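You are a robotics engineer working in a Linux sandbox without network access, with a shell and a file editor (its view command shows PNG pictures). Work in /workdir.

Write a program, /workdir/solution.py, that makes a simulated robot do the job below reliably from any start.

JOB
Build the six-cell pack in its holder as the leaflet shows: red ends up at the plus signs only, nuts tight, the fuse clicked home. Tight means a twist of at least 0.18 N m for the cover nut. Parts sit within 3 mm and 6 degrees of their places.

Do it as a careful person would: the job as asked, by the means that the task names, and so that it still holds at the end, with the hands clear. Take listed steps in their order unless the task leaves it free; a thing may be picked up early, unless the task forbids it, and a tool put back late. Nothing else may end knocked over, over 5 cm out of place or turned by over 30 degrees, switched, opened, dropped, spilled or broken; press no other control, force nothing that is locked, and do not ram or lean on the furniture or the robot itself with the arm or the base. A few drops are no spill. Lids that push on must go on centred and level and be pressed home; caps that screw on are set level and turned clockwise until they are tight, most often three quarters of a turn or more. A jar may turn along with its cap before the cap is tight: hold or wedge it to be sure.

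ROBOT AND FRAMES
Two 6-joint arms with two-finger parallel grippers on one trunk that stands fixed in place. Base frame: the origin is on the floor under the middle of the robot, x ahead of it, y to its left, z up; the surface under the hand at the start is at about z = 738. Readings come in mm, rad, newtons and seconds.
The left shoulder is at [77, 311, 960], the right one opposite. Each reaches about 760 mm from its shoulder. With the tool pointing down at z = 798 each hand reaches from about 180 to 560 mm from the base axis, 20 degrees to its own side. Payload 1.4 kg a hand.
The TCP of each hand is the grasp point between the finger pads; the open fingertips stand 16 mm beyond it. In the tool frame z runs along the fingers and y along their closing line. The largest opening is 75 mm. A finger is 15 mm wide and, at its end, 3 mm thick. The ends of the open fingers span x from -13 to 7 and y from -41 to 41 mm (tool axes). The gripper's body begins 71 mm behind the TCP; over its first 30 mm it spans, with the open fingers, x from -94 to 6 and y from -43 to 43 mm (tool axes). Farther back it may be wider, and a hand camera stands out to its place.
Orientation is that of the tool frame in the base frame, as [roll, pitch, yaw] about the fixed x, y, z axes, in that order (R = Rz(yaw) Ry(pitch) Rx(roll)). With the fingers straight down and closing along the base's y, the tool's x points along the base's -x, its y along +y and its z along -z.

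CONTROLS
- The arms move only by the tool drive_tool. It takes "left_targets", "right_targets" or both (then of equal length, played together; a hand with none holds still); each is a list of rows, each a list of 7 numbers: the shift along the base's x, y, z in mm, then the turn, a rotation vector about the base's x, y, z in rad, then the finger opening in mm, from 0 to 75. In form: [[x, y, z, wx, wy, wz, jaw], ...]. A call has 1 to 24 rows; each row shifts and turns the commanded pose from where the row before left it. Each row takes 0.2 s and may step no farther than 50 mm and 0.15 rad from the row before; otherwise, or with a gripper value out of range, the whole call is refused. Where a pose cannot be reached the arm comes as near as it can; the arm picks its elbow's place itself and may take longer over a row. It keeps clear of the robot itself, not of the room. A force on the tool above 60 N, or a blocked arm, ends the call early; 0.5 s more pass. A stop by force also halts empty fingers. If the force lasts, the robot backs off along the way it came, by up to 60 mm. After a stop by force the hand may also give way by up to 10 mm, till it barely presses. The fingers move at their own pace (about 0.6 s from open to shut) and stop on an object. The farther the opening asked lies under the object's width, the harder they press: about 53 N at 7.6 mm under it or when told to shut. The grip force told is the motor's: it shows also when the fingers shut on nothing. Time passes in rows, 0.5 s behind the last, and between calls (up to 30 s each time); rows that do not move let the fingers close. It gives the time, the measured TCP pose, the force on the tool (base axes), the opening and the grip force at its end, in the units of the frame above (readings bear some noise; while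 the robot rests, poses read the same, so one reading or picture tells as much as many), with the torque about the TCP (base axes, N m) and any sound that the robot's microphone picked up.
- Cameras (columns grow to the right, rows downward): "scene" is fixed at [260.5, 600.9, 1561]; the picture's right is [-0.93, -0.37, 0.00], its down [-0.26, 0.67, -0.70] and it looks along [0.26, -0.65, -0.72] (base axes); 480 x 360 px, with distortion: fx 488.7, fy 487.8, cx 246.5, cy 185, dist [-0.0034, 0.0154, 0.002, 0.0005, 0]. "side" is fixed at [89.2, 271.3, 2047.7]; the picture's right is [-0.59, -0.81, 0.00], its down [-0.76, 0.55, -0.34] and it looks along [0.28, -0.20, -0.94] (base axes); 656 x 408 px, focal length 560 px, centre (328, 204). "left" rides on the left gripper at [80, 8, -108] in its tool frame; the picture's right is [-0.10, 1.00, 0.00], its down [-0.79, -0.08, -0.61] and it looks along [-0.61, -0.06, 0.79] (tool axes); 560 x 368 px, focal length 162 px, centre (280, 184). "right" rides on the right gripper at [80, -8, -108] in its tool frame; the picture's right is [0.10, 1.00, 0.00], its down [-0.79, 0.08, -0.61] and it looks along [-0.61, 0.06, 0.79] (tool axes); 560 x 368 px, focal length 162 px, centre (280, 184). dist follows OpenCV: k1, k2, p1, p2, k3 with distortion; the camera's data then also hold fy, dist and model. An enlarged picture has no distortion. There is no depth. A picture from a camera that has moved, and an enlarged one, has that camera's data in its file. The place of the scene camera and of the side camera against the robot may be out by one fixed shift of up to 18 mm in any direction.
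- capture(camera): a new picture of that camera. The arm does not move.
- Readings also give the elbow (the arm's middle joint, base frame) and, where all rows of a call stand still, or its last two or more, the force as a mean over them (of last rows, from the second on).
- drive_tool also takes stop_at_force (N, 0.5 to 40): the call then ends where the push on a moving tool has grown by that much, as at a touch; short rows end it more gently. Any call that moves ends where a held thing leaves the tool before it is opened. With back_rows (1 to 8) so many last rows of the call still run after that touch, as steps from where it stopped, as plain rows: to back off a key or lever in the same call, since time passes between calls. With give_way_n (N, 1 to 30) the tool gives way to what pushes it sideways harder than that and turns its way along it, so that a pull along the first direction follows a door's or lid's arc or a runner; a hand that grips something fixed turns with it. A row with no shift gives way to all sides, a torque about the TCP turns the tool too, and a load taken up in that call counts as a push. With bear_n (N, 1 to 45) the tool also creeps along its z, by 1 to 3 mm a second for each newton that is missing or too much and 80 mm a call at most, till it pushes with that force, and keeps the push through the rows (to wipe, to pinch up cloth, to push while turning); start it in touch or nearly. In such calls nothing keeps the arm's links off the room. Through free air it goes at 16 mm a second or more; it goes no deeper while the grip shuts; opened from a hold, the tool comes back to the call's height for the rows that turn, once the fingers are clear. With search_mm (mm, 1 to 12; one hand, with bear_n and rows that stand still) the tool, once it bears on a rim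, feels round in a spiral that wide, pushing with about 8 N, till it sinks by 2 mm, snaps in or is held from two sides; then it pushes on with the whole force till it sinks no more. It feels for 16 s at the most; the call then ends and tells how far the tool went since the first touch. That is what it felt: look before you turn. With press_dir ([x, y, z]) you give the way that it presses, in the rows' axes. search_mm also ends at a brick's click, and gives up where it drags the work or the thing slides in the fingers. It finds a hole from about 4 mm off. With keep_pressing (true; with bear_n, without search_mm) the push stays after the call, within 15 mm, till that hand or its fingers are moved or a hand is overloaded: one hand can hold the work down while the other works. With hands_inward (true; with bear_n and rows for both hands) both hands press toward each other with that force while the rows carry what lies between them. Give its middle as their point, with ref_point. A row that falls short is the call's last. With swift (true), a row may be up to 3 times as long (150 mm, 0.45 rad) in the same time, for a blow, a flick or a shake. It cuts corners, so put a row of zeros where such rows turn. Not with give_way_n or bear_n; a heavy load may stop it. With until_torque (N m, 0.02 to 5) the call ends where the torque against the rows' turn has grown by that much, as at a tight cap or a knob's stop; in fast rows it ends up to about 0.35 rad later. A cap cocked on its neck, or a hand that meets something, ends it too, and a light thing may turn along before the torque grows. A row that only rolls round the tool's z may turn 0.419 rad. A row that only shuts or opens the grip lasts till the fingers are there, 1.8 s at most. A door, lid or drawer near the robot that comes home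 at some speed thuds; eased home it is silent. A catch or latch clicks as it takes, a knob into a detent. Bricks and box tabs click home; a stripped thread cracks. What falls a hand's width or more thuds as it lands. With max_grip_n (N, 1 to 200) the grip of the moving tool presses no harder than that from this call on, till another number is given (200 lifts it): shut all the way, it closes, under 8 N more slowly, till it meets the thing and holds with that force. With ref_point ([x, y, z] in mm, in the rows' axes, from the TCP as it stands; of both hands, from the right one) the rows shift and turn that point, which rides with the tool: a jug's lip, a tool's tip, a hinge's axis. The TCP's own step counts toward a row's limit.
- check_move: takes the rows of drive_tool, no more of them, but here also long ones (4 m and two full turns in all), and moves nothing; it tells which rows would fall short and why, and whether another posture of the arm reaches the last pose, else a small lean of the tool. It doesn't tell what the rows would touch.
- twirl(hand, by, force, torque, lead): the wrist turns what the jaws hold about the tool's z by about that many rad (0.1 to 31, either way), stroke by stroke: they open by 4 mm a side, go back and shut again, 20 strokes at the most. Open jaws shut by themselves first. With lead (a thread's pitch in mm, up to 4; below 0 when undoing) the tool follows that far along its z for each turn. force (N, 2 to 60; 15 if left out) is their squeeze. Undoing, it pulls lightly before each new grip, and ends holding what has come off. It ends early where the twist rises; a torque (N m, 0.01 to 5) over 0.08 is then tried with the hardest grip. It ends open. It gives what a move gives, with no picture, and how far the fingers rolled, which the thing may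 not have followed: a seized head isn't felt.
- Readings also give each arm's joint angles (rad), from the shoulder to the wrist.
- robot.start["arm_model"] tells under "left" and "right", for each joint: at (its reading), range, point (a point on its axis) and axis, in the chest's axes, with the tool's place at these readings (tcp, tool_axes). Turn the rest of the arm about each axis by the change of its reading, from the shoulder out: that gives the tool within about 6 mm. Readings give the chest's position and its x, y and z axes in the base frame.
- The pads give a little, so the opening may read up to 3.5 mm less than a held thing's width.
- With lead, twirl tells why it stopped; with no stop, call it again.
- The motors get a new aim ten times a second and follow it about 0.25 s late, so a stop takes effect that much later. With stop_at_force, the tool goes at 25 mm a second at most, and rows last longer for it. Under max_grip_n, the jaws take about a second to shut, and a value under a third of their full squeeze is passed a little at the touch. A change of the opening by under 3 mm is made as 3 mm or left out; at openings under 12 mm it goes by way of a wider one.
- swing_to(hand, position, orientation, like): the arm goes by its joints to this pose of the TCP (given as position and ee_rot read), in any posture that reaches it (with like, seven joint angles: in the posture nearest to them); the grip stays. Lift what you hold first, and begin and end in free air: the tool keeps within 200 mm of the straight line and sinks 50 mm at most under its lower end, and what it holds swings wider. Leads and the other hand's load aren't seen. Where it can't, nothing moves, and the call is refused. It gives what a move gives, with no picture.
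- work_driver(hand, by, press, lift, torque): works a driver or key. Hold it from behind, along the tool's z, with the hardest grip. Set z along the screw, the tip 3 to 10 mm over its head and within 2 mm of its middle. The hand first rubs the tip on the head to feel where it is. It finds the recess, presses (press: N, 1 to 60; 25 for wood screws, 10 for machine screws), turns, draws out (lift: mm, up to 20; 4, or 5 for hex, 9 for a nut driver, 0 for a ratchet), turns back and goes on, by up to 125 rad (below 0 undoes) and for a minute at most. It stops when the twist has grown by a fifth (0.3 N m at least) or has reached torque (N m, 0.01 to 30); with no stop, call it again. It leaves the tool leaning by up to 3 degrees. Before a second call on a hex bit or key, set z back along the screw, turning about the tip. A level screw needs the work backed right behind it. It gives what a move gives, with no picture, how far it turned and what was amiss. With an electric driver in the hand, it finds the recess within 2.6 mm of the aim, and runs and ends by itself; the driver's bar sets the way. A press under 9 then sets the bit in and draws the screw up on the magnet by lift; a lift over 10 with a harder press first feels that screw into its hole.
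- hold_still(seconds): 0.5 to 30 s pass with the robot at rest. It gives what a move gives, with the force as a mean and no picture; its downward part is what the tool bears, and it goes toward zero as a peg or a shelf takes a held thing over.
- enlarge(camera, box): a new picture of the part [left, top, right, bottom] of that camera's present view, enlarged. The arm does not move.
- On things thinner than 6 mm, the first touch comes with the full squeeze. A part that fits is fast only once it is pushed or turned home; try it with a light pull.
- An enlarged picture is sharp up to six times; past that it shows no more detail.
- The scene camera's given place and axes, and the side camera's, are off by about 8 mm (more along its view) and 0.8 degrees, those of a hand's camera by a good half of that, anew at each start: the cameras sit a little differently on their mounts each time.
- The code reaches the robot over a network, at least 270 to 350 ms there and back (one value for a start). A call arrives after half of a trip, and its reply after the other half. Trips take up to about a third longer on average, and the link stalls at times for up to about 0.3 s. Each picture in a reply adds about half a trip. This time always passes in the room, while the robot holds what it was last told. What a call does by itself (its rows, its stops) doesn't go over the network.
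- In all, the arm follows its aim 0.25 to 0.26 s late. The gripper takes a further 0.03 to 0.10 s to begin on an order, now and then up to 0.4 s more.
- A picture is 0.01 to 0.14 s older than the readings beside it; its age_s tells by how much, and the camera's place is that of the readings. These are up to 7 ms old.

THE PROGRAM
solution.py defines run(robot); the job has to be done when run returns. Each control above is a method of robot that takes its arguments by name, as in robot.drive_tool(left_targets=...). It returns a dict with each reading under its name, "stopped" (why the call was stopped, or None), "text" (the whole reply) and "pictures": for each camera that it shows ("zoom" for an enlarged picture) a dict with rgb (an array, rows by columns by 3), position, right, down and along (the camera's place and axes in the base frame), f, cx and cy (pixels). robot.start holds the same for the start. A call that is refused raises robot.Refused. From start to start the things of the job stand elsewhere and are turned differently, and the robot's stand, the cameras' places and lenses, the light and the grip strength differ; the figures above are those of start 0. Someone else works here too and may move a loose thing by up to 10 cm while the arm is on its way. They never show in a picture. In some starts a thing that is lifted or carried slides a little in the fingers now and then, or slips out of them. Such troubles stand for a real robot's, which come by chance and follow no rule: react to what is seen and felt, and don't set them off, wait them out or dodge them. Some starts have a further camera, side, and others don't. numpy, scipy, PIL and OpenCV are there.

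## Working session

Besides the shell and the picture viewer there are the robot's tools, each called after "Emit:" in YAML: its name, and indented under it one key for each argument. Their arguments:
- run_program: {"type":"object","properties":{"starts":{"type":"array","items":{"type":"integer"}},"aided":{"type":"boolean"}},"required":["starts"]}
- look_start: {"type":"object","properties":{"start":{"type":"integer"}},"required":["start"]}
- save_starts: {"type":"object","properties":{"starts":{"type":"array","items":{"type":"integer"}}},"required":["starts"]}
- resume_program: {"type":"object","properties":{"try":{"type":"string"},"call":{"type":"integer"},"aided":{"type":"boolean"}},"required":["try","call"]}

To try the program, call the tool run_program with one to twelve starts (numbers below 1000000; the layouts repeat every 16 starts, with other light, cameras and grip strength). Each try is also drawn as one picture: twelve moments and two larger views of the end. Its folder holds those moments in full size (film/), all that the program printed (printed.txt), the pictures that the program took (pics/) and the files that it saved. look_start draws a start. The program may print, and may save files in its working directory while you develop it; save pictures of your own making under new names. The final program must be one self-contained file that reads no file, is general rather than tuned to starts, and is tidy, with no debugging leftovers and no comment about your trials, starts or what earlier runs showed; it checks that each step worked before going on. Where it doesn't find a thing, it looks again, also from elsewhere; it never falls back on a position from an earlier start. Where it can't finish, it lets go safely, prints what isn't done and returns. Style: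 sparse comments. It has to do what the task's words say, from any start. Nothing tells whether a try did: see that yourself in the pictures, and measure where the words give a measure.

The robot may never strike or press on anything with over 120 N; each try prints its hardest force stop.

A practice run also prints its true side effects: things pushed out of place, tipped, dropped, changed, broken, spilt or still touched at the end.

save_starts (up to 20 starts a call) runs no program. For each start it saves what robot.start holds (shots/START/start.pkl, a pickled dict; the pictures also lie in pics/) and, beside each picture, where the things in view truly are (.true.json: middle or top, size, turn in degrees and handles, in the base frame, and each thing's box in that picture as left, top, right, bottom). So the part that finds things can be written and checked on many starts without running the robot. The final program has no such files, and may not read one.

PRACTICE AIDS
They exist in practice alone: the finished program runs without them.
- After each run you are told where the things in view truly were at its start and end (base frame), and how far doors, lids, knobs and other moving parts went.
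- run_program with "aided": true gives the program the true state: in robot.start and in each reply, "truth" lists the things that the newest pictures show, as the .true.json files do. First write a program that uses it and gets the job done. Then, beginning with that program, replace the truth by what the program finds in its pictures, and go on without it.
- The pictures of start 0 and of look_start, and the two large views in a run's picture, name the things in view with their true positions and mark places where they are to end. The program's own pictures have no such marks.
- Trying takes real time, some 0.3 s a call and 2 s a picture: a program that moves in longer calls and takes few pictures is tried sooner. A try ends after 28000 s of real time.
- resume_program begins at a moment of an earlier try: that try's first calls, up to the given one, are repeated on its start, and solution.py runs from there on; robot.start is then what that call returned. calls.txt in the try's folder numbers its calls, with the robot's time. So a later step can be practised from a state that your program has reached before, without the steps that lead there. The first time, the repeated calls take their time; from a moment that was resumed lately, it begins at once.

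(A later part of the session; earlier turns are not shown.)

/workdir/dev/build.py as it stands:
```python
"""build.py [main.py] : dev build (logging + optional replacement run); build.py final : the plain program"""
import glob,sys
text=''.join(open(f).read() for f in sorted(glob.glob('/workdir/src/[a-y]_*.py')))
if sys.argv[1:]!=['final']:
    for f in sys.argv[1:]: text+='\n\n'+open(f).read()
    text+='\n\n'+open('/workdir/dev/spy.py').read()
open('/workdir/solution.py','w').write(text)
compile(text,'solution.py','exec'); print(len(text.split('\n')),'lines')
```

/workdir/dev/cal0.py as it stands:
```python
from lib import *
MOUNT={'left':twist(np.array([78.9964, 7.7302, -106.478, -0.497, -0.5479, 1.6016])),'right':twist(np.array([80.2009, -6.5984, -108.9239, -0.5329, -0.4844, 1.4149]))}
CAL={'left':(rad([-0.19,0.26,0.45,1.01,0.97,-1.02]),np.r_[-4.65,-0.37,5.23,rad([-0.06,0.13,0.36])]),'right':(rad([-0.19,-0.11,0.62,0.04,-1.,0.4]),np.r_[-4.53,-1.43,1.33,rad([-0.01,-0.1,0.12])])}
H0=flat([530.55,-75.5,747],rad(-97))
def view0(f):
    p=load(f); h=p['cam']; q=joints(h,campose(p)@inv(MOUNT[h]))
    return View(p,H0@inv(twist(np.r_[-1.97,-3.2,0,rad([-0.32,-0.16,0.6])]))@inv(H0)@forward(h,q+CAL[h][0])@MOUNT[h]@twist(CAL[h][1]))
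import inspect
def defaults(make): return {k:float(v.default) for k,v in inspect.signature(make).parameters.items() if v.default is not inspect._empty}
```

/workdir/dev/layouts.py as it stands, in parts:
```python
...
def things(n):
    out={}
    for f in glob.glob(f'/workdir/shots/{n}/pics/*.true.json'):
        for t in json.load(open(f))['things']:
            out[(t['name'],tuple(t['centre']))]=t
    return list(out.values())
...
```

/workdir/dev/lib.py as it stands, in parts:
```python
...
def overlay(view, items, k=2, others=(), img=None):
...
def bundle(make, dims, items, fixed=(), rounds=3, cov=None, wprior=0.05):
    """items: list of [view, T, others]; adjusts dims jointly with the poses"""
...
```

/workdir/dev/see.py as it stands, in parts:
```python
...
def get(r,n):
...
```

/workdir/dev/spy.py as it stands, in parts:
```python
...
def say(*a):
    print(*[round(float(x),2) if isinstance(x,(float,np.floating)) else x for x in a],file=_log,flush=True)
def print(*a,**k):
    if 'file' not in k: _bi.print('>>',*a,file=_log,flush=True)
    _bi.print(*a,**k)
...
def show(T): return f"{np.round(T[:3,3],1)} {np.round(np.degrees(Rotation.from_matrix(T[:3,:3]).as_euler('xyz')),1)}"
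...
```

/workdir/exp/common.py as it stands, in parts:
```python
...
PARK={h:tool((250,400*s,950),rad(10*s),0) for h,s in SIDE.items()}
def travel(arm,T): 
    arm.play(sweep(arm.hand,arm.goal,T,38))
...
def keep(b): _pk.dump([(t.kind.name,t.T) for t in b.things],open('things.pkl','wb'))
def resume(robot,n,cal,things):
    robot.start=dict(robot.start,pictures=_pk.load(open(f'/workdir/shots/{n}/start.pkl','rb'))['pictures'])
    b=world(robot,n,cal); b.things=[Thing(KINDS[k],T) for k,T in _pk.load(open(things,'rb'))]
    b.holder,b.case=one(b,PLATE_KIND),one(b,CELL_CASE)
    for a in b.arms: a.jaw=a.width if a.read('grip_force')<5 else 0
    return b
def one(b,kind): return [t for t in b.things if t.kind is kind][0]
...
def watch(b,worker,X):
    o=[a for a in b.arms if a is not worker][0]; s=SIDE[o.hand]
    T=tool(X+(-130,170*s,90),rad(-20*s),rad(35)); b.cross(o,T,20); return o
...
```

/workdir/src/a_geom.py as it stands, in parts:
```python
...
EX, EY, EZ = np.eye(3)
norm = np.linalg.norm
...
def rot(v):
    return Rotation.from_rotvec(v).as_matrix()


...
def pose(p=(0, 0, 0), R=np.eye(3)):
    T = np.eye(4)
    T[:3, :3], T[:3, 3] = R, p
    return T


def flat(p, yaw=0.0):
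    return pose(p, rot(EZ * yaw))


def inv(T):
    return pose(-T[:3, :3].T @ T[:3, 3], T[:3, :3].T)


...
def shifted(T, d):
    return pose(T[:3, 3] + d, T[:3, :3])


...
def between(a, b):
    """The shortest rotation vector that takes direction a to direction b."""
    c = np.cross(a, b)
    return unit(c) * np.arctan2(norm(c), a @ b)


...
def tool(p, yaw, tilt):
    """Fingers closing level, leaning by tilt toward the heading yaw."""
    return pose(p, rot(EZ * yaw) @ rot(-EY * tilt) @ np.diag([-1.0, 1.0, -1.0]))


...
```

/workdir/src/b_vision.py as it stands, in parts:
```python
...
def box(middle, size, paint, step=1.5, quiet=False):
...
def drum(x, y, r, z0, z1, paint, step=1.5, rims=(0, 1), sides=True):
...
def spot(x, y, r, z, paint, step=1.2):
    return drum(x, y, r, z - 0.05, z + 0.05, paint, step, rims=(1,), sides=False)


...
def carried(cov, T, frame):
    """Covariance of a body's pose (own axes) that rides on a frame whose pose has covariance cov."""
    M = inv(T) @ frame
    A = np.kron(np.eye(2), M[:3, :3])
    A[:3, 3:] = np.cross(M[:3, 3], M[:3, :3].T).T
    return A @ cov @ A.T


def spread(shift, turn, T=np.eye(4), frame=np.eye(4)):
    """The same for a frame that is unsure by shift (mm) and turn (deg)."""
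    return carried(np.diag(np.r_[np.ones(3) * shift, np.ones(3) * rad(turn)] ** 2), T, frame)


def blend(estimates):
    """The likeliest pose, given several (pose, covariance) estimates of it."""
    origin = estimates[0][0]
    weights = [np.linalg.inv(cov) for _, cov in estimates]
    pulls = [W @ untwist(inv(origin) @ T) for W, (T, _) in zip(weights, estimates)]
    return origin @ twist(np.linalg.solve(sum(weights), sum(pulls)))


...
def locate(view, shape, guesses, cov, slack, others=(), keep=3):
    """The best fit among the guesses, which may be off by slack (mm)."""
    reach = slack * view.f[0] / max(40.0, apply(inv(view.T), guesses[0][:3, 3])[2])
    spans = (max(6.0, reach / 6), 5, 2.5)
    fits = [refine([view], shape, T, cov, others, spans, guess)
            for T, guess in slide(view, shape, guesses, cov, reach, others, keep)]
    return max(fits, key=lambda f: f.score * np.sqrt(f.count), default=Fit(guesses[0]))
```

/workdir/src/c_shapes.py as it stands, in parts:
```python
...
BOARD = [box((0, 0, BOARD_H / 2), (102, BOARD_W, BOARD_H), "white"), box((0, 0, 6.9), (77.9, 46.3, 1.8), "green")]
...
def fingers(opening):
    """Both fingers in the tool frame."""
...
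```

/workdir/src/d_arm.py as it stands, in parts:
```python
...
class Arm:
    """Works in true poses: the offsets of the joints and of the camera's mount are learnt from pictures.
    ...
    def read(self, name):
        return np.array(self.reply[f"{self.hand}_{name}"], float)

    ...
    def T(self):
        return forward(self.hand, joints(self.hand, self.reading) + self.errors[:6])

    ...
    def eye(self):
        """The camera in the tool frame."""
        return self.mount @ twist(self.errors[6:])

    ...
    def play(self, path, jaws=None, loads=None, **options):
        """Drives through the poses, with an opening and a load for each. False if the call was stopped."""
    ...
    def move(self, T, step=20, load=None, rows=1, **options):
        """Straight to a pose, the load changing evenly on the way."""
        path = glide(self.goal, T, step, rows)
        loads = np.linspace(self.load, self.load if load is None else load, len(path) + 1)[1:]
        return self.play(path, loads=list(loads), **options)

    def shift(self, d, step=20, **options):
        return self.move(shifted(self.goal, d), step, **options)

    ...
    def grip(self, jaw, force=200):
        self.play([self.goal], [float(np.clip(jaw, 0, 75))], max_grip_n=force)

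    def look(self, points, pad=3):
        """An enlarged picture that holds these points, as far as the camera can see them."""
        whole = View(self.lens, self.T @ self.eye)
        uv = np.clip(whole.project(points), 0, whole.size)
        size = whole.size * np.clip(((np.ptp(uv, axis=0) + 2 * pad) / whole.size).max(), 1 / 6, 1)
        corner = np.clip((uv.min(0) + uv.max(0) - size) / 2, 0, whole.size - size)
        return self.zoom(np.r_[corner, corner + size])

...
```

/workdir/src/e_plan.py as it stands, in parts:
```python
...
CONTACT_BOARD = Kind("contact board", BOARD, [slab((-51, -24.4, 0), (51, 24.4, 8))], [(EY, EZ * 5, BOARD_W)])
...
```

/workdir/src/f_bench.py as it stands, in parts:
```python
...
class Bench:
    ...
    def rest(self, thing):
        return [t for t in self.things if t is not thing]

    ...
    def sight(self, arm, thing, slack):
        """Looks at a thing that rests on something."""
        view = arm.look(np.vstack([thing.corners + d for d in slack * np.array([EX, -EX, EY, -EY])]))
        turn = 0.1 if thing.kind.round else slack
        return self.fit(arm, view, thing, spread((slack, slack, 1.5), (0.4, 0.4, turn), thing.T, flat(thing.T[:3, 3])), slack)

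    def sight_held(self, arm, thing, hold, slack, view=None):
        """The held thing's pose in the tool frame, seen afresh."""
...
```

```bash
cd /workdir && f=$(ls -d runs/* | tail -1); head -24 $f/log.txt | cut -c1-200; grep -E "TRIAL|GAUGE|RESULT|calls|Error" $f/log.txt | cut -c1-100
```

```text
  @1 fit<sight_held BOARD s0.88 n605 [525.3 -72.6 857.2] [ -0.4  -0.7 -96.1] moved[-1.5  0.1 -1.3] 0.2s
#2 l cross<watch n19 [395.5  97.  923.9] y-20 t35 miss[-0.7  1.2  0.9] F[ 0 -1  0] M[-0.01  0.06  0.02] w29.7/0 
  @3 gauge<run CASE s0.00 n0 [525.5 -73.  743.9] [ -0.4  -0.1 -96.4] moved[0. 0. 0.] 0.0s
  @3 gauge<run BOARD s0.86 n587 [525.3 -72.6 857.2] [ -0.4  -0.7 -96.1] moved[ 0.  -0.  -0.1] 0.2s
  @4 gauge<run CASE s0.91 n469 [525.2 -70.5 741.1] [ -0.5   0.2 -96.5] moved[-0.3  2.5 -2.8] 0.1s
  @4 gauge<run BOARD s0.75 n303 [525.  -72.1 853.2] [ -1.   -1.  -96.7] moved[-0.2 -1.4 -1.2] 0.1s
     est left [  1.3  -1.  112.1] [-0.5 -1.2 -0.2] [2.65 3.71 1.59]
   GAUGE [  0.6  -2.  112.5] [-0.3 -0.9  0.3]
TRIAL (0, 0)
#5 r run<run n3 [526.5 -74.5 870.4] y-96 t-20 miss[ 1.4 -0.8 -0. ] F[-4  0  1] M[-0.05  0.   -0.06] w48.0/53 
  @6 gauge<run CASE s0.00 n0 [526.2 -72.  744.4] [ -0.3   0.1 -96.5] moved[0. 0. 0.] 0.0s
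  @6 gauge<run BOARD s0.87 n570 [528.5 -72.8 852.5] [  0.1  -0.  -96.7] moved[ 0.  -0.  -0.2] 0.2s
  @7 gauge<run CASE s0.90 n478 [525.1 -70.4 741.1] [ -0.6   0.2 -96.5] moved[-0.1  0.1  0. ] 0.1s
  @7 gauge<run BOARD s0.74 n288 [528.5 -72.7 848.8] [ -0.6  -0.1 -97.2] moved[ 0.7 -1.2 -0.5] 0.1s
     est left [  1.5   2.6 107.7] [-0.1 -0.3 -0.7] [2.6  3.68 1.58]
   GAUGE [  0.9   1.8 108. ] [ 0.2 -0.2 -0.2]
#8 r run<run n3 [524.9 -73.5 866.4] y-96 t-20 miss[ 1.  -0.9 -0.7] F[1 0 1] M[-0.04 -0.01  0.03] w48.0/54 
  @9 gauge<run CASE s0.00 n0 [526.2 -71.7 744.7] [ -0.2   0.2 -96.5] moved[0. 0. 0.] 0.0s
  @9 gauge<run BOARD s0.85 n585 [526.7 -72.2 848. ] [ -0.2   0.1 -96.6] moved[-0.   0.   0.1] 0.2s
  @10 gauge<run CASE s0.92 n476 [525.1 -70.4 741.1] [ -0.6   0.2 -96.5] moved[ 0. -0.  0.] 0.1s
  @10 gauge<run BOARD s0.78 n326 [526.8 -72.1 844.4] [ -0.7  -0.  -97.4] moved[ 0.5 -1.  -0.1] 0.1s
     est left [  1.1   0.8 103.3] [-0.1 -0.2 -0.8] [2.21 3.16 1.44]
   GAUGE [  0.4  -0.1 103.7] [ 0.  -0.  -0.2]
#11 r run<run n2 [525.  -73.2 862.6] y-96 t-20 miss[ 0.1 -1.6 -1.9] F[-3 -1  0] M[-0.04  0.   -0.02] w48.0/53 
   GAUGE [  0.6  -2.  112.5] [-0.3 -0.9  0.3]
TRIAL (0, 0)
   GAUGE [  0.9   1.8 108. ] [ 0.2 -0.2 -0.2]
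   GAUGE [  0.4  -0.1 103.7] [ 0.  -0.  -0.2]
   GAUGE [ 1.  -0.5 98.3] [-0.3 -0.  -0.1]
   GAUGE [-0.2  1.6 96.1] [ 0.3  0.2 -0. ]
   GAUGE [ 0.7  0.5 95.5] [ 0.  0. -0.]
   GAUGE [ 0.7  0.3 94.2] [ 0.1  0.  -0. ]
   GAUGE [ 0.7  1.  94.1] [0.1 0.1 0. ]
   GAUGE [ 0.5  0.3 92.5] [0.  0.1 0. ]
   GAUGE [ 0.6  0.4 91.8] [0.  0.1 0.1]
   GAUGE [ 0.2  0.5 90.8] [-0.1  0.1 -0.1]
RESULT (0, 0) 9 [ 0.2  0.5 90.8] [-0.1  0.1 -0.1]
   GAUGE [ 0.7 -1.9 98.9] [-0.9 -0.3  0. ]
TRIAL (1, 0)
   GAUGE [ 0.2  0.1 99.1] [-0.1 -0.1 -0.1]
   GAUGE [ 0.4 -1.1 98.1] [ 0.  -0.1  0.1]
   GAUGE [ 0.3 -0.9 98.3] [ 0.1 -0.1  0.1]
   GAUGE [ 0.2 -0.5 98.4] [ 0.2 -0.1  0. ]
   GAUGE [ 0.1  0.3 98.3] [ 0.4 -0.1 -0. ]
   GAUGE [ 0.6  1.4 96.8] [ 0.3  0.2 -0.1]
   GAUGE [ 1.2  0.  94.9] [-0.   0.2  0. ]
   GAUGE [ 0.8 -0.1 94.4] [-0.1  0.2  0.2]
   GAUGE [ 0.9  0.5 92.6] [0.1 0.2 0.2]
   GAUGE [ 1.3  0.2 91.4] [-0.1 -0.1 -0.1]
   GAUGE [ 1.1 -0.1 88.3] [-0.2  0.  -0.2]
RESULT (1, 0) 10 [ 1.1 -0.1 88.3] [-0.2  0.  -0.2]
   GAUGE [ 2.  -2.8 99.7] [-0.9 -0.5 -0.2]
TRIAL (0, 1)
   GAUGE [  0.2   1.9 103.8] [ 0.2 -0.1 -0.1]
   GAUGE [ -0.2   2.7 102. ] [0.6 0.1 0. ]
   GAUGE [ 0.5  2.2 98.6] [0.2 0.1 0. ]
   GAUGE [ 0.6  0.5 96.9] [-0.1 -0.1  0.1]
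   GAUGE [ 0.5  0.8 95.5] [-0.1 -0.   0.1]
   GAUGE [ 0.6  0.6 92.1] [0.2 0.1 0.1]
   GAUGE [ 0.4  0.7 92.1] [-0.2  0.   0.2]
   GAUGE [ 0.3  1.3 88.6] [-0.2 -0.1 -0.4]
RESULT (0, 1) 7 [ 0.3  1.3 88.6] [-0.2 -0.1 -0.4]
   GAUGE [ -1.7   0.3 102.3] [-0.5 -0.2 -0.5]
TRIAL (-1.5, 0)
   GAUGE [ -1.6   1.1 101.5] [ 0.2 -0.2  0.1]
   GAUGE [ -1.6   0.3 100.3] [ 0.1 -0.1  0.1]
   GAUGE [-1.5 -0.8 98.1] [ 0.  -0.1  0. ]
   GAUGE [-2.3  0.1 97.1] [ 0.3  0.3 -0.1]
   GAUGE [-1.7  0.1 97.4] [ 0.   0.1 -0. ]
   GAUGE [-1.6 -1.1 95.8] [-0.1  0.1  0. ]
   GAUGE [-2.   0.3 95. ] [-0.1  0.  -0. ]
   GAUGE [-2.1  1.1 95. ] [ 0.1  0.1 -0.1]
   GAUGE [-2.   1.1 94.8] [ 0.3  0.2 -0. ]
   GAUGE [-2.1  0.6 94.8] [0.4 0.2 0.4]
   GAUGE [-2.1  0.5 94.9] [0.3 0.3 0. ]
   GAUGE [-2.   0.5 94.8] [0.1 0.2 0.1]
RESULT (-1.5, 0) 11 [-2.   0.5 94.8] [0.1 0.2 0.1]
   GAUGE [ -0.1  -3.7 102.1] [-1.8 -0.5 -0. ]
TRIAL (0, -1.5)
   GAUGE [ 1.  -1.7 99.4] [ 0.  -0.5  0. ]
   GAUGE [ 0.5 -1.7 97.5] [ 0.4  0.1 -0. ]
   GAUGE [ 0.4 -1.9 99.1] [ 0.4 -0.1  0. ]
   GAUGE [-0.4 -0.6 98.8] [0.2 0.1 0.1]
   GAUGE [-1.1 -1.8 97.8] [-0.3  0.1  0.1]
   GAUGE [-0.2 -0.9 94.8] [-0.3  0.1 -0.3]
   GAUGE [-0.4 -1.  95.1] [ 0.4  0.4 -0.1]
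   GAUGE [ 0.4 -0.6 94.7] [ 0.1  0.1 -0.1]
   GAUGE [ 0.1 -0.8 94.8] [ 0.2 -0.   0.4]
   GAUGE [-0.4 -0.3 94.1] [-0.1  0.1 -0.1]
   GAUGE [ 0.2  0.1 93.5] [ 0.  -0.  -0.1]
   GAUGE [ 0.1  0.4 88.3] [ 0.2  0.2 -0.2]
RESULT (0, -1.5) 11 [ 0.1  0.4 88.3] [ 0.2  0.2 -0.2]
   GAUGE [  1.7  -6.7 103.6] [-1.6 -0.6 -0.3]
calls 178 real 224.41 cpu 26.7
```

```bash
cd /workdir
cat >> exp/common.py <<'E'
def scen(b,view,thing,D,tool_of):
    near=[(t.kind.shape,D@t.T,0.0) for t in b.rest(thing) if norm(t.T[:2,3]-thing.T[:2,3])<150]
    hands=[(fingers(round(a.width,1)),view.tool if a is view.arm else D@tool_of,1.5) for a in {view.arm,b.worker}]
    return hands+near
def gauge(b,a,thing,base,eyes,slack=3):
    b.worker=a
    thing.T=a.drift@a.T@a.hold; est=[(thing.T,spread(3,0.5))]
    for e in eyes:
        v=e.look(np.vstack([thing.corners,base.corners]),4); D=inv(e.drift)
        an=locate(v,base.kind.shape,[D@base.T],spread(3,0.4),slack,scen(b,v,base,D,thing.T@inv(a.hold)))
        ok=an.score>0.5 and an.count>40
        if ok: D=an.T@inv(base.T)
        own=e is a
        f=locate(v,thing.kind.shape,[v.tool@a.hold if own else D@thing.T],spread(3,2),slack,scen(b,v,thing,D,thing.T@inv(a.hold)))
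        if f.score>0.45 and own: a.hold=inv(v.tool)@f.T; est[0]=(a.drift@f.T,est[0][1])
        if f.score>0.45 and ok:
            est.append((inv(D)@f.T,f.cov+carried(an.cov,f.T,an.T)+spread(0.15,0.1))); say('     est',e.hand,show(inv(base.T)@est[-1][0]),np.sqrt(np.diag(est[-1][1]))[:3])
            if not own: e.drift=inv(D)
        thing.T=blend(est)
    a.drift=thing.T@inv(a.T@a.hold); rel=inv(base.T)@thing.T; say('   GAUGE',show(rel)); return rel
def wiggle(a,r,turns=3,down=0):
    t=np.linspace(0,1,24); k=r*np.sin(np.pi*t**1.6); w=2*np.pi*turns*t
    a.play([shifted(a.goal,(x,y,-down*min(1,2*z))) for x,y,z in zip(k*np.cos(w),k*np.sin(w),t)])
def feed(b,a,t,base,seat,mouth,eyes,off=(0,0),sink=3):
    rel=gauge(b,a,t,base,eyes,6); push=0
    for i in range(25):
        h=rel[2,3]-mouth
        if h<-sink: return True
        if push>3: break
        dz=np.clip(0.5*h,1.5,8); want=base.T@pose((*(seat[:2,3]+off),rel[2,3]-dz),seat[:3,:3])
        if t.kind.round: want=pose(want[:3,3],rot(between(t.T[:3,2],want[:3,2]))@t.T[:3,:3])
        a.move(want@inv(t.T)@a.goal,3); last=rel; rel=gauge(b,a,t,base,eyes)
        push=max(0,push+dz-(last[2,3]-rel[2,3])) if h<1.5 else 0
    for r in (2.5,4):
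        wiggle(a,r,3,2); say('WIGGLE',r); rel=gauge(b,a,t,base,eyes)
        if rel[2,3]-mouth<-sink+1: return True
    return False
E
cat > exp/e7.py <<'E'
def run(robot):
    b=resume(robot,0,'/workdir/runs/008_start0/cal.pkl','/workdir/runs/010_start0/things.pkl')
    t=one(b,CONTACT_BOARD); a=b.arms[1]; t.T=b.case.T@pose((0,0,114.4)); a.hold=b.sight_held(a,t,inv(a.T)@t.T,5)
    o=watch(b,a,b.case.T[:3,3]+EZ*90); a.drift=o.drift=np.eye(4); C=b.case.T; E=[a,o]
    for off in [(2.5,0.4),(0.5,2.4),(-1.5,0.4),(0.5,-1.6),(0.5,0.4)]:
        if off!=(2.5,0.4): a.shift(EZ*20,3)
        say('TRIAL',off); ok=feed(b,a,t,b.case,np.eye(4),95,E,off); say('RESULT',ok)
    a.shift(-EZ*((inv(C)@t.T)[2,3]-74.4+2),2); gauge(b,a,t,b.case,E,6)
    wiggle(a,2,3,5); gauge(b,a,t,b.case,E,6)
    a.grip(60); a.shift(EZ*40,10); a.shift(EZ*40,20); b.sight(a,b.case,4); b.sight(a,t,4); say('SEAT',show(inv(b.case.T)@t.T)); b.travel(a,PARK[a.hand]); keep(b)
E
python dev/build.py exp/common.py exp/e7.py
```

```text
1112 lines
```

Emit:
resume_program:
  try: "011_start0"
  call: 205
  aided: true

```text
start 0: the program ran to its end; ended at 495 s after 155 calls; force stops 0; side effects: none; picture: runs/017_start0/film.png
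truly, at the start (base frame, mm): round cell middle [355.0, 91.0, 773.0], turned 73.0 degrees; round cell middle [462.0, 180.0, 779.0], turned 180.0 degrees; round cell middle [426.0, 180.0, 779.0], turned 180.0 degrees; round cell middle [534.0, 179.0, 779.0], turned 180.0 degrees; round cell middle [637.0, 9.0, 773.0], turned -22.0 degrees; round cell middle [570.0, 179.0, 779.0], turned 180.0 degrees; contact board middle [298.0, -80.0, 742.0], turned 0.0 degrees; pack cover middle [569.0, -236.0, 772.0], turned 86.0 degrees; cover nut middle [429.0, -84.0, 744.0], turned 43.0 degrees; cover nut middle [461.0, -161.0, 744.0], turned 156.0 degrees; plug-in fuse middle [398.0, -25.0, 743.0], turned -121.0 degrees; cell case middle [530.0, -80.0, 795.0], turned -97.0 degrees; fuse block middle [466.0, 58.0, 747.0], turned -97.0 degrees; cell block middle [480.0, 179.0, 751.0], turned 0.0 degrees
truly, at the end (base frame, mm): round cell middle [543.0, -76.0, 786.0], turned 38.0 degrees; round cell middle [540.0, -101.0, 786.0], turned 171.0 degrees; round cell middle [521.0, -49.0, 786.0], turned 162.0 degrees; round cell middle [546.0, -52.0, 786.0], turned 143.0 degrees; round cell middle [516.0, -98.0, 786.0], turned -20.0 degrees; round cell middle [519.0, -74.0, 786.0], turned 174.0 degrees; contact board middle [621.0, -71.0, 748.0], turned -62.0 degrees; pack cover middle [569.0, -236.0, 772.0], turned 86.0 degrees; cover nut middle [429.0, -84.0, 744.0], turned 43.0 degrees; cover nut middle [461.0, -161.0, 744.0], turned 156.0 degrees; plug-in fuse middle [398.0, -25.0, 743.0], turned -121.0 degrees; cell block middle [473.0, 179.0, 751.0], turned 0.0 degrees; fuse block middle [466.0, 58.0, 747.0], turned -97.0 degrees
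```

```bash
cd /workdir && f=$(ls -d runs/* | tail -1); echo $f; grep -E "TRIAL|GAUGE|RESULT|calls|Error|WIGGLE|SEAT" $f/log.txt | cut -c1-100 | awk '/WIGGLE|RESULT|SEAT|calls|Error/{if(p)print p; print; p=""; next} {p=$0} /TRIAL/{print; p=""}'; tail -22 $f/log.txt | cut -c1-170
```

```text
runs/017_start0
TRIAL (2.5, 0.4)
   GAUGE [ 1.7  0.6 89.4] [-0.1  0.4 -0. ]
RESULT True
TRIAL (0.5, 2.4)
   GAUGE [ 0.5  2.6 93.7] [ 0.   0.1 -0.3]
WIGGLE 2.5
   GAUGE [ 1.1  2.5 83.8] [-0.2  0.1 -0.3]
RESULT True
TRIAL (-1.5, 0.4)
   GAUGE [-2.5  1.5 94.7] [0.1 0.3 0.1]
WIGGLE 2.5
   GAUGE [-2.7  2.8 95.2] [ 0.6  0.7 -0. ]
WIGGLE 4
   GAUGE [-3.4  4.2 95.8] [1.  1.3 0.1]
RESULT False
TRIAL (0.5, -1.6)
   GAUGE [ 0.1 -1.8 95. ] [0.2 0.2 0.1]
WIGGLE 2.5
   GAUGE [ 0.2  0.3 89.8] [-0.   0.1 -0.1]
RESULT True
TRIAL (0.5, 0.4)
   GAUGE [-0.   2.6 98. ] [ 0.5 -0.1  0.2]
WIGGLE 2.5
   GAUGE [-1.4  2.6 94.5] [ 0.7 -0.2  0.3]
WIGGLE 4
   GAUGE [-1.8  2.8 94.4] [ 0.7 -0.1  0.4]
RESULT False
   GAUGE [-4.   6.  96.5] [2.  2.1 0.3]
SEAT [-0.7  5.  96.1] [2.  2.1 0.2]
calls 155 real 241.81 cpu 21.16
  @144 gauge<run CASE s0.96 n25 [525.7 -68.7 745.2] [ -0.9   0.2 -96.2] moved[ 3.  -0.3 -0.3] 0.1s
  @144 gauge<run BOARD s0.88 n590 [528.7 -65.9 839.9] [  0.5   1.3 -95.7] moved[-0.   0.   0.1] 0.2s
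  @145 gauge<run CASE s0.92 n444 [525.3 -70.3 740.9] [ -0.6   0.2 -96.3] moved[ 0.5  0.2 -0.2] 0.1s
  @145 gauge<run BOARD s0.77 n340 [530.2 -68.  836.7] [  0.6   1.5 -96.1] moved[-0.8 -0.1  1.4] 0.1s
     est left [-3.2  3.6 95.8] [1.2 1.2 0.3] [2.5  3.48 1.68]
   GAUGE [-3.   4.  95.6] [1.3 1.2 0.4]
#146 r wiggle<run n24 [524.2 -68.8 830.9] y-95 t-21 miss[ 5.6  0.9 26.6] F[-3  0  7] M[-0.45  0.18 -0.09] w48.0/53 
  @147 gauge<run CASE s1.00 n26 [525.7 -70.5 743.6] [ -0.9   0.1 -96.2] moved[ 3.2 -2.2 -0.5] 0.1s
  @147 gauge<run BOARD s0.89 n595 [531.1 -65.1 840.4] [  1.2   2.2 -95.8] moved[-0.  -0.   0.1] 0.2s
  @148 gauge<run CASE s0.92 n450 [525.6 -70.4 740.8] [ -0.6   0.2 -96.2] moved[ 0.3 -0.1 -0. ] 0.1s
  @148 gauge<run BOARD s0.77 n316 [532.7 -67.4 837.4] [  1.2   2.3 -96.1] moved[-0.9 -0.   0.2] 0.1s
     est left [-4.2  5.8 96.6] [1.8 2.  0.2] [2.77 3.86 1.83]
   GAUGE [-4.   6.  96.5] [2.  2.1 0.3]
#149 r grip<run n1 [524.2 -68.8 830.9] y-95 t-21 miss[ 3.6 -0.8  8.8] F[ 1 -1  2] M[0.05 0.04 0.  ] w60.1/0 {'max_grip_n': 200}
#150 r run<run n5 [524.2 -68.8 870.9] y-95 t-21 miss[ 0.2 -2.1 -7. ] F[ 0  0 -1] M[ 0.08 -0.01  0.03] w60.1/0 
#151 r run<run n3 [524.2 -68.8 910.9] y-95 t-21 miss[ 0.3 -2.  -6.6] F[ 0 -1 -1] M[ 0.06 -0.02  0.05] w60.1/0 
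  @152 fit<sight CASE s0.95 n70 [526.8 -69.9 744.3] [ -0.4  -0.1 -96.2] moved[1.3 3.1 0.4] 0.1s
  @153 fit<sight BOARD s0.20 n162 [534.6 -72.  839.6] [  1.6   1.9 -96. ] moved[ 2.  -2.5 -0.7] 0.2s
SEAT [-0.7  5.  96.1] [2.  2.1 0.2]
#154 l cross<travel n19 [250. 400. 950.] y10 t-0 miss[-1.2  0.4  0.4] F[1 1 0] M[ 0.03 -0.03 -0.03] w29.7/0 
#155 r cross<travel n23 [ 250. -400.  950.] y-10 t-0 miss[ 2.4 -1.7 -3.2] F[1 0 0] M[-0.01  0.   -0.02] w60.1/0 
calls 155 real 241.81 cpu 21.16
```

```bash
cd /workdir && for f in runs/016_start0 runs/017_start0; do grep -E "est left|GAUGE" $f/log.txt | sed 's/\[ */[/g' | paste - - | awk '{gsub(/[][]/," "); if ($5<93.5) print}' | cut -c1-150; done; cd dev && python see.py 017 2 1.5 144 145 && cp ../out/a.png ../out/b.png
```

```text
     est left  0.4  0.2 92.5   -0.1  0.2  0.2   2.02 2.95 1.46 	   GAUGE  0.5  0.3 92.5   0.  0.1 0.  
     est left  0.3  0.  92.    -0.   0.2  0.2   1.98 2.86 1.42 	   GAUGE  0.6  0.4 91.8   0.  0.1 0.1 
     est left  0.5  0.9 90.6   -0.4 -0.  -0.5   1.82 2.71 1.35 	   GAUGE  0.2  0.5 90.8   -0.1  0.1 -0.1 
     est left  0.4 -0.1 92.9   -0.2  0.3  0.4   2.2  3.14 1.51 	   GAUGE  0.9  0.5 92.6   0.1 0.2 0.2 
     est left  1.  -0.2 91.6   -0.3 -0.  -0.    2.12 3.22 1.56 	   GAUGE  1.3  0.2 91.4   -0.1 -0.1 -0.1 
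     est left  1.3  0.2 88.2   -0.6 -0.  -0.7   1.76 2.67 1.34 	   GAUGE  1.1 -0.1 88.3   -0.2  0.  -0.2 
     est left  0.3  0.2 92.3   0.1 0.2 0.2   1.97 2.87 1.43 	   GAUGE  0.6  0.6 92.1   0.2 0.1 0.1 
     est left  0.3  0.6 92.1   -0.3  0.   0.2   1.96 2.82 1.4  	   GAUGE  0.4  0.7 92.1   -0.2  0.   0.2 
     est left  0.2  1.2 88.6   -0.5 -0.1 -0.8   1.79 2.77 1.38 	   GAUGE  0.3  1.3 88.6   -0.2 -0.1 -0.4 
     est left  0.5  0.9 88.1   -0.2  0.1 -0.7   1.75 2.63 1.35 	   GAUGE  0.1  0.4 88.3   0.2  0.2 -0.2 
     est left  1.9  1.5 92.6   0.  0.4 0.3   2.14 2.99 1.46 	   GAUGE  2.3  2.1 92.4   0.2  0.3 -0.  
     est left  1.8  0.7 89.4   -0.4  0.4 -0.3   1.91 2.78 1.37 	   GAUGE  1.7  0.6 89.4   -0.1  0.4 -0.  
     est left  0.5  1.8 84.2   -0.3  0.3  0.1   1.98 2.89 1.44 	   GAUGE  1.1  2.5 83.8   -0.2  0.1 -0.3 
     est left  0.5  0.6 89.6   -0.4  0.  -0.5   1.84 2.73 1.36 	   GAUGE  0.2  0.3 89.8   -0.   0.1 -0.1 
```

View /workdir/out/b.png

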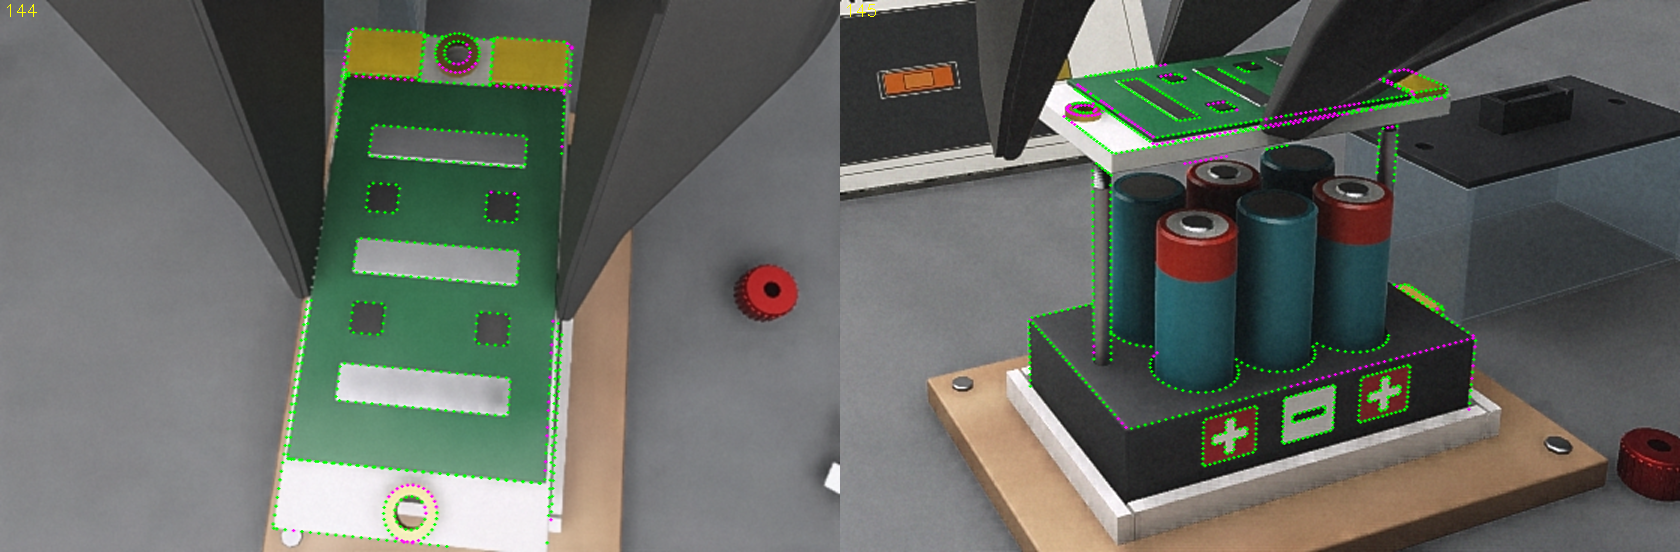

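```bash
cd /workdir/dev && python - <<'E'
from see import *
v=get('016',4); im=v.rgb[::-1,::-1,::-1]; a=cv2.resize(im[0:130,120:440],None,fx=4,fy=4,interpolation=cv2.INTER_CUBIC)
v=get('016',3); im=v.rgb[::-1,::-1,::-1]; b=cv2.resize(im[0:100,130:450],None,fx=4,fy=4,interpolation=cv2.INTER_CUBIC)
cv2.imwrite('../out/a.png',np.vstack([a,b]))
E
cat fitparts.py | cut -c1-260 | head -40
```

```text
from cal0 import *
R='runs/005_start0/'
def board(L=102,W=49,H=6,gl=78,gw=46,gt=1.2,sx=24.5,sl=7,sw=32,qx=12.2,qy=12.3,ql=6,qw=6,ex=46,er=4.7,eh=8,ei=2.8,yx=45,yy=15,yl=11,yw=16,yh=1.5):
    S=[box((0,0,H/2),(L,W,H),'white'),box((0,0,H+gt/2),(gl,gw,gt),'green')]; z=H+gt
    S+=[box((i*sx,0,z),(sl,sw,0.1),'metal') for i in(-1,0,1)]
    for s in(-1,1):
        S+=[box((s*qx,t*qy,z),(ql,qw,0.1),'case') for t in(-1,1)]
        S+=[drum(s*ex,0,er,H,eh,'brass',1,rims=(1,),sides=False),spot(s*ex,0,ei,eh,'hole',1),box((yx,s*yy,H+yh/2),(yl,yw,yh),'yellow')]
    return S
def nut(r=9,h1=11,r2=8.3,h=12,ri=2.8):
    return [drum(0,0,r,0,h1,'red',1,rims=(0,)),drum(0,0,r2,h1,h,'red',1,rims=(1,),sides=False),spot(0,0,ri,h,'hole',0.7)]
def fuse(w=29,t=9,h=20,bl=12,bx=7.5,bw=7,bt=1.2):
    return [box((0,0,h/2),(w,t,h),'orange',1)]+[box((s*bx,0,-bl/2),(bw,bt,bl),'metal',1) for s in(-1,1)]
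def cover(L=110,W=58,H=56,t=2.5,hx=46,hr=3.2,sl=33,sw=11,sh=10,il=26,iw=4):
    return [box((0,0,(H-t)/2),(L,W,H-t),'glass'),box((0,0,H-t/2),(L,W,t),'lid'),box((0,0,H+sh/2),(sl,sw,sh),'lid',1),box((0,0,H+sh),(il,iw,0.1),'hole',1)]+[spot(s*hx,0,hr,H,'metal',0.8) for s in(-1,1)]
def cell(r=10.5,h=69,b=58,rw=8,rb=4.3,hb=70,r1=9.7,h1=68):
    return [drum(0,0,r,0,b,'teal'),drum(0,0,r,b,h1,'red',rims=()),drum(0,0,r1,h1,h,'red',rims=(1,),sides=False),spot(0,0,rw,h,'white'),drum(0,0,rb,h,hb,'metal',1,rims=(1,),sides=False)]
def celld(r=10.5,h=70,rw=8,r1=9.7,h1=69):
    return [drum(0,0,r,25,h1,'teal',rims=()),drum(0,0,r1,h1,h,'teal',rims=(1,),sides=False),spot(0,0,rw,h,'metal')]
def block(L=224,W=52,H=26,px=36,hr=12.5):
    return [box((0,0,H/2),(L,W,H),'block',3)]+[spot((i-2.5)*px,0,hr,H,'brass',2) for i in range(6)]
def fblock(L=56,W=46,H=6,sl=35,sw=13,sh=12,il=25,iw=4):
    return [box((0,0,H/2),(L,W,H),'block'),box((0,0,H+sh/2),(sl,sw,sh),'block'),box((0,0,H+sh),(il,iw,0.1),'hole')]
Z=738
jobs=[(board,[24,26,28,30],flat((298,-80,Z),0),('ex',)),(nut,[32,34,36],flat((429,-84,Z)),()),
 (fuse,[38,40,42,44],flat((398,-25,Z+4.5),rad(-121))@pose((0,4,0),rot(EX*np.pi/2)),('w',)),
 (cover,[46,48,50,52,54],flat((569,-236,Z),rad(86)),('hx',)),(cell,[56,58,60],flat((355,91,Z)),('r',)),(celld,[62,64,66],flat((534,179,Z+6)),('r','h')),
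 (block,[68,70,72],flat((480,179,Z)),('px',)),(fblock,[74,76,78],flat((466,58,Z),rad(-97)),('L',))]
ims=[]
for make,ks,T0,fixed in jobs[:3]:
    print('==',make.__name__); dims=defaults(make); items=[]
    for k in ks:
        v=view0(R+f's{k:03d}.pkl'); c=spread((3,3,2),(.5,.5,2),T0,pose(T0[:3,3]))
        f=locate(v,make(**dims),[T0],c,70); items.append([v,f.T,(),c]); print(round(f.score,2),f.T[:3,3]-T0[:3,3],end=' ')
    import io,contextlib
    b=io.StringIO()
    with contextlib.redirect_stdout(b): dims=bundle(make,dims,items,fixed=fixed,rounds=7)
    print(); print(b.getvalue().split('\n')[-3],{k:round(float(x),2) for k,x in dims.items()})
    v,T=items[2 if make in(board,fuse) else 1][:2]; ims.append(overlay(v,[(make(**dims),T)],1.0))
tile(ims+['runs/006_start0/s001.png','runs/006_start0/s002.png','runs/006_start0/s008.png'],3,'out/a.png',1.0)
```

View /workdir/out/a.png

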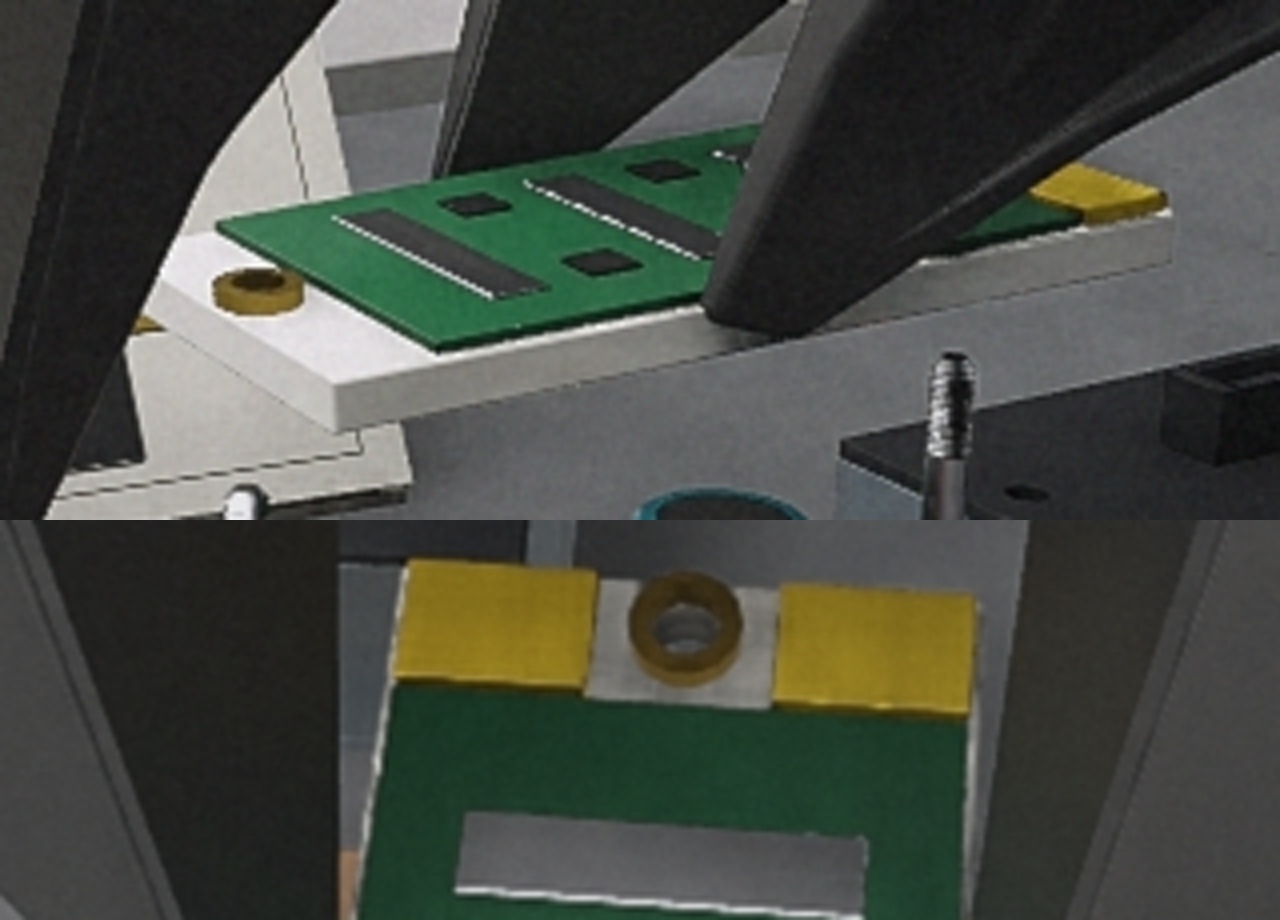

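```bash
cd /workdir/dev && cat > fitboard.py <<'E'
from see import *
import inspect,io,contextlib
def defaults(f): return {k:float(p.default) for k,p in inspect.signature(f).parameters.items()}
def board(L=102,W=48.7,H=6,gl=78,gw=46.3,gt=1.2,sx=24.5,sl=7,sw=32,st=0.5,qx=12.2,qy=12,ql=6,qw=6,qt=1,ex=46,er=4.7,eh=8.2,ei=2.8,yx=45,yy=15.3,yl=11,yw=16,yh=2.2):
    S=[box((0,0,H/2),(L,W,H),'white'),box((0,0,H+gt/2),(gl,gw,gt),'green')]; z=H+gt
    S+=[box((i*sx,0,z+st/2),(sl,sw,st),'metal') for i in(-1,0,1)]
    for s in(-1,1):
        S+=[box((s*qx,t*qy,z+qt/2),(ql,qw,qt),'case') for t in(-1,1)]
        S+=[drum(s*ex,0,er,H,eh,'brass',1,sides=False),spot(s*ex,0,ei,eh,'hole',1),box((yx,s*yy,H+yh/2),(yl,yw,yh),'yellow')]
    return S
items=[]
for r,ns in (('016',range(3,60,3)),('016',range(4,170,9)),('017',(144,145))):
    for n in ns:
        try: v=get(r,n)
        except Exception: continue
        for x in v.fits:
            if x['shape'] is BOARD:
                oth=[(fingers(48 if abs(norm(T[:3,3]-x['T'][:3,3]))<30 else v.d['width']),T,g) if len(s)==4 and g>0 else (s,T,g) for s,T,g in x['others']]
                items.append([v,x['T'],oth,spread(5,2)])
print(len(items),[i[0].d['hand'][0] for i in items])
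items=[i for i in items if i[0].d['hand']=='left'][:14]+[i for i in items if i[0].d['hand']=='right'][::4]
exec(open('cal0.py').read().split('\n',1)[1]); os.chdir('/workdir')
for k in (24,26,28,30):
    v=view0(f'runs/005_start0/s{k:03d}.pkl'); T0=flat((298,-80,738)); c=spread((3,3,2),(.5,.5,2),T0,T0); items+=[[v,locate(v,BOARD,[T0],c,70).T,(),c]]*2
dims=bundle(board,defaults(board),items,fixed=('ex','st'),rounds=6)
ims=[overlay(i[0],[(board(**dims),i[1])],2,i[2])[::-1,::-1] for i in (items[0],items[15])]
cv2.imwrite('out/a.png',np.vstack([ims[0][:300],ims[1][:450]]))
E
python fitboard.py
```

```text
40 ['r', 'r', 'r', 'r', 'r', 'r', 'r', 'r', 'r', 'r', 'r', 'r', 'r', 'r', 'r', 'r', 'r', 'r', 'r', 'l', 'l', 'l', 'l', 'l', 'l', 'l', 'l', 'l', 'l', 'l', 'l', 'l', 'l', 'l', 'l', 'l', 'l', 'l', 'r', 'l']
round 0 score 0.807 step 0.435
round 1 score 0.848 step 0.121
round 2 score 0.852 step 0.043
round 3 score 0.849 step 0.044
round 4 score 0.849 step 0.073
round 5 score 0.846 step 0.022
{'L': (102.07, 0.04), 'W': (49.04, 0.04), 'H': (5.54, 0.04), 'gl': (77.84, 0.03), 'gw': (46.76, 0.03), 'gt': (1.48, 0.01), 'sx': (24.47, 0.01), 'sl': (6.86, 0.01), 'sw': (31.9, 0.03), 'qx': (12.3, 0.02), 'qy': (11.98, 0.02), 'ql': (5.94, 0.03), 'qw': (5.98, 0.03), 'qt': (0.72, 0.02), 'er': (4.72, 0.01), 'eh': (7.65, 0.04), 'ei': (2.78, 0.02), 'yx': (44.96, 0.03), 'yy': (15.43, 0.02), 'yl': (10.92, 0.04), 'yw': (15.89, 0.03), 'yh': (1.97, 0.03)}
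```

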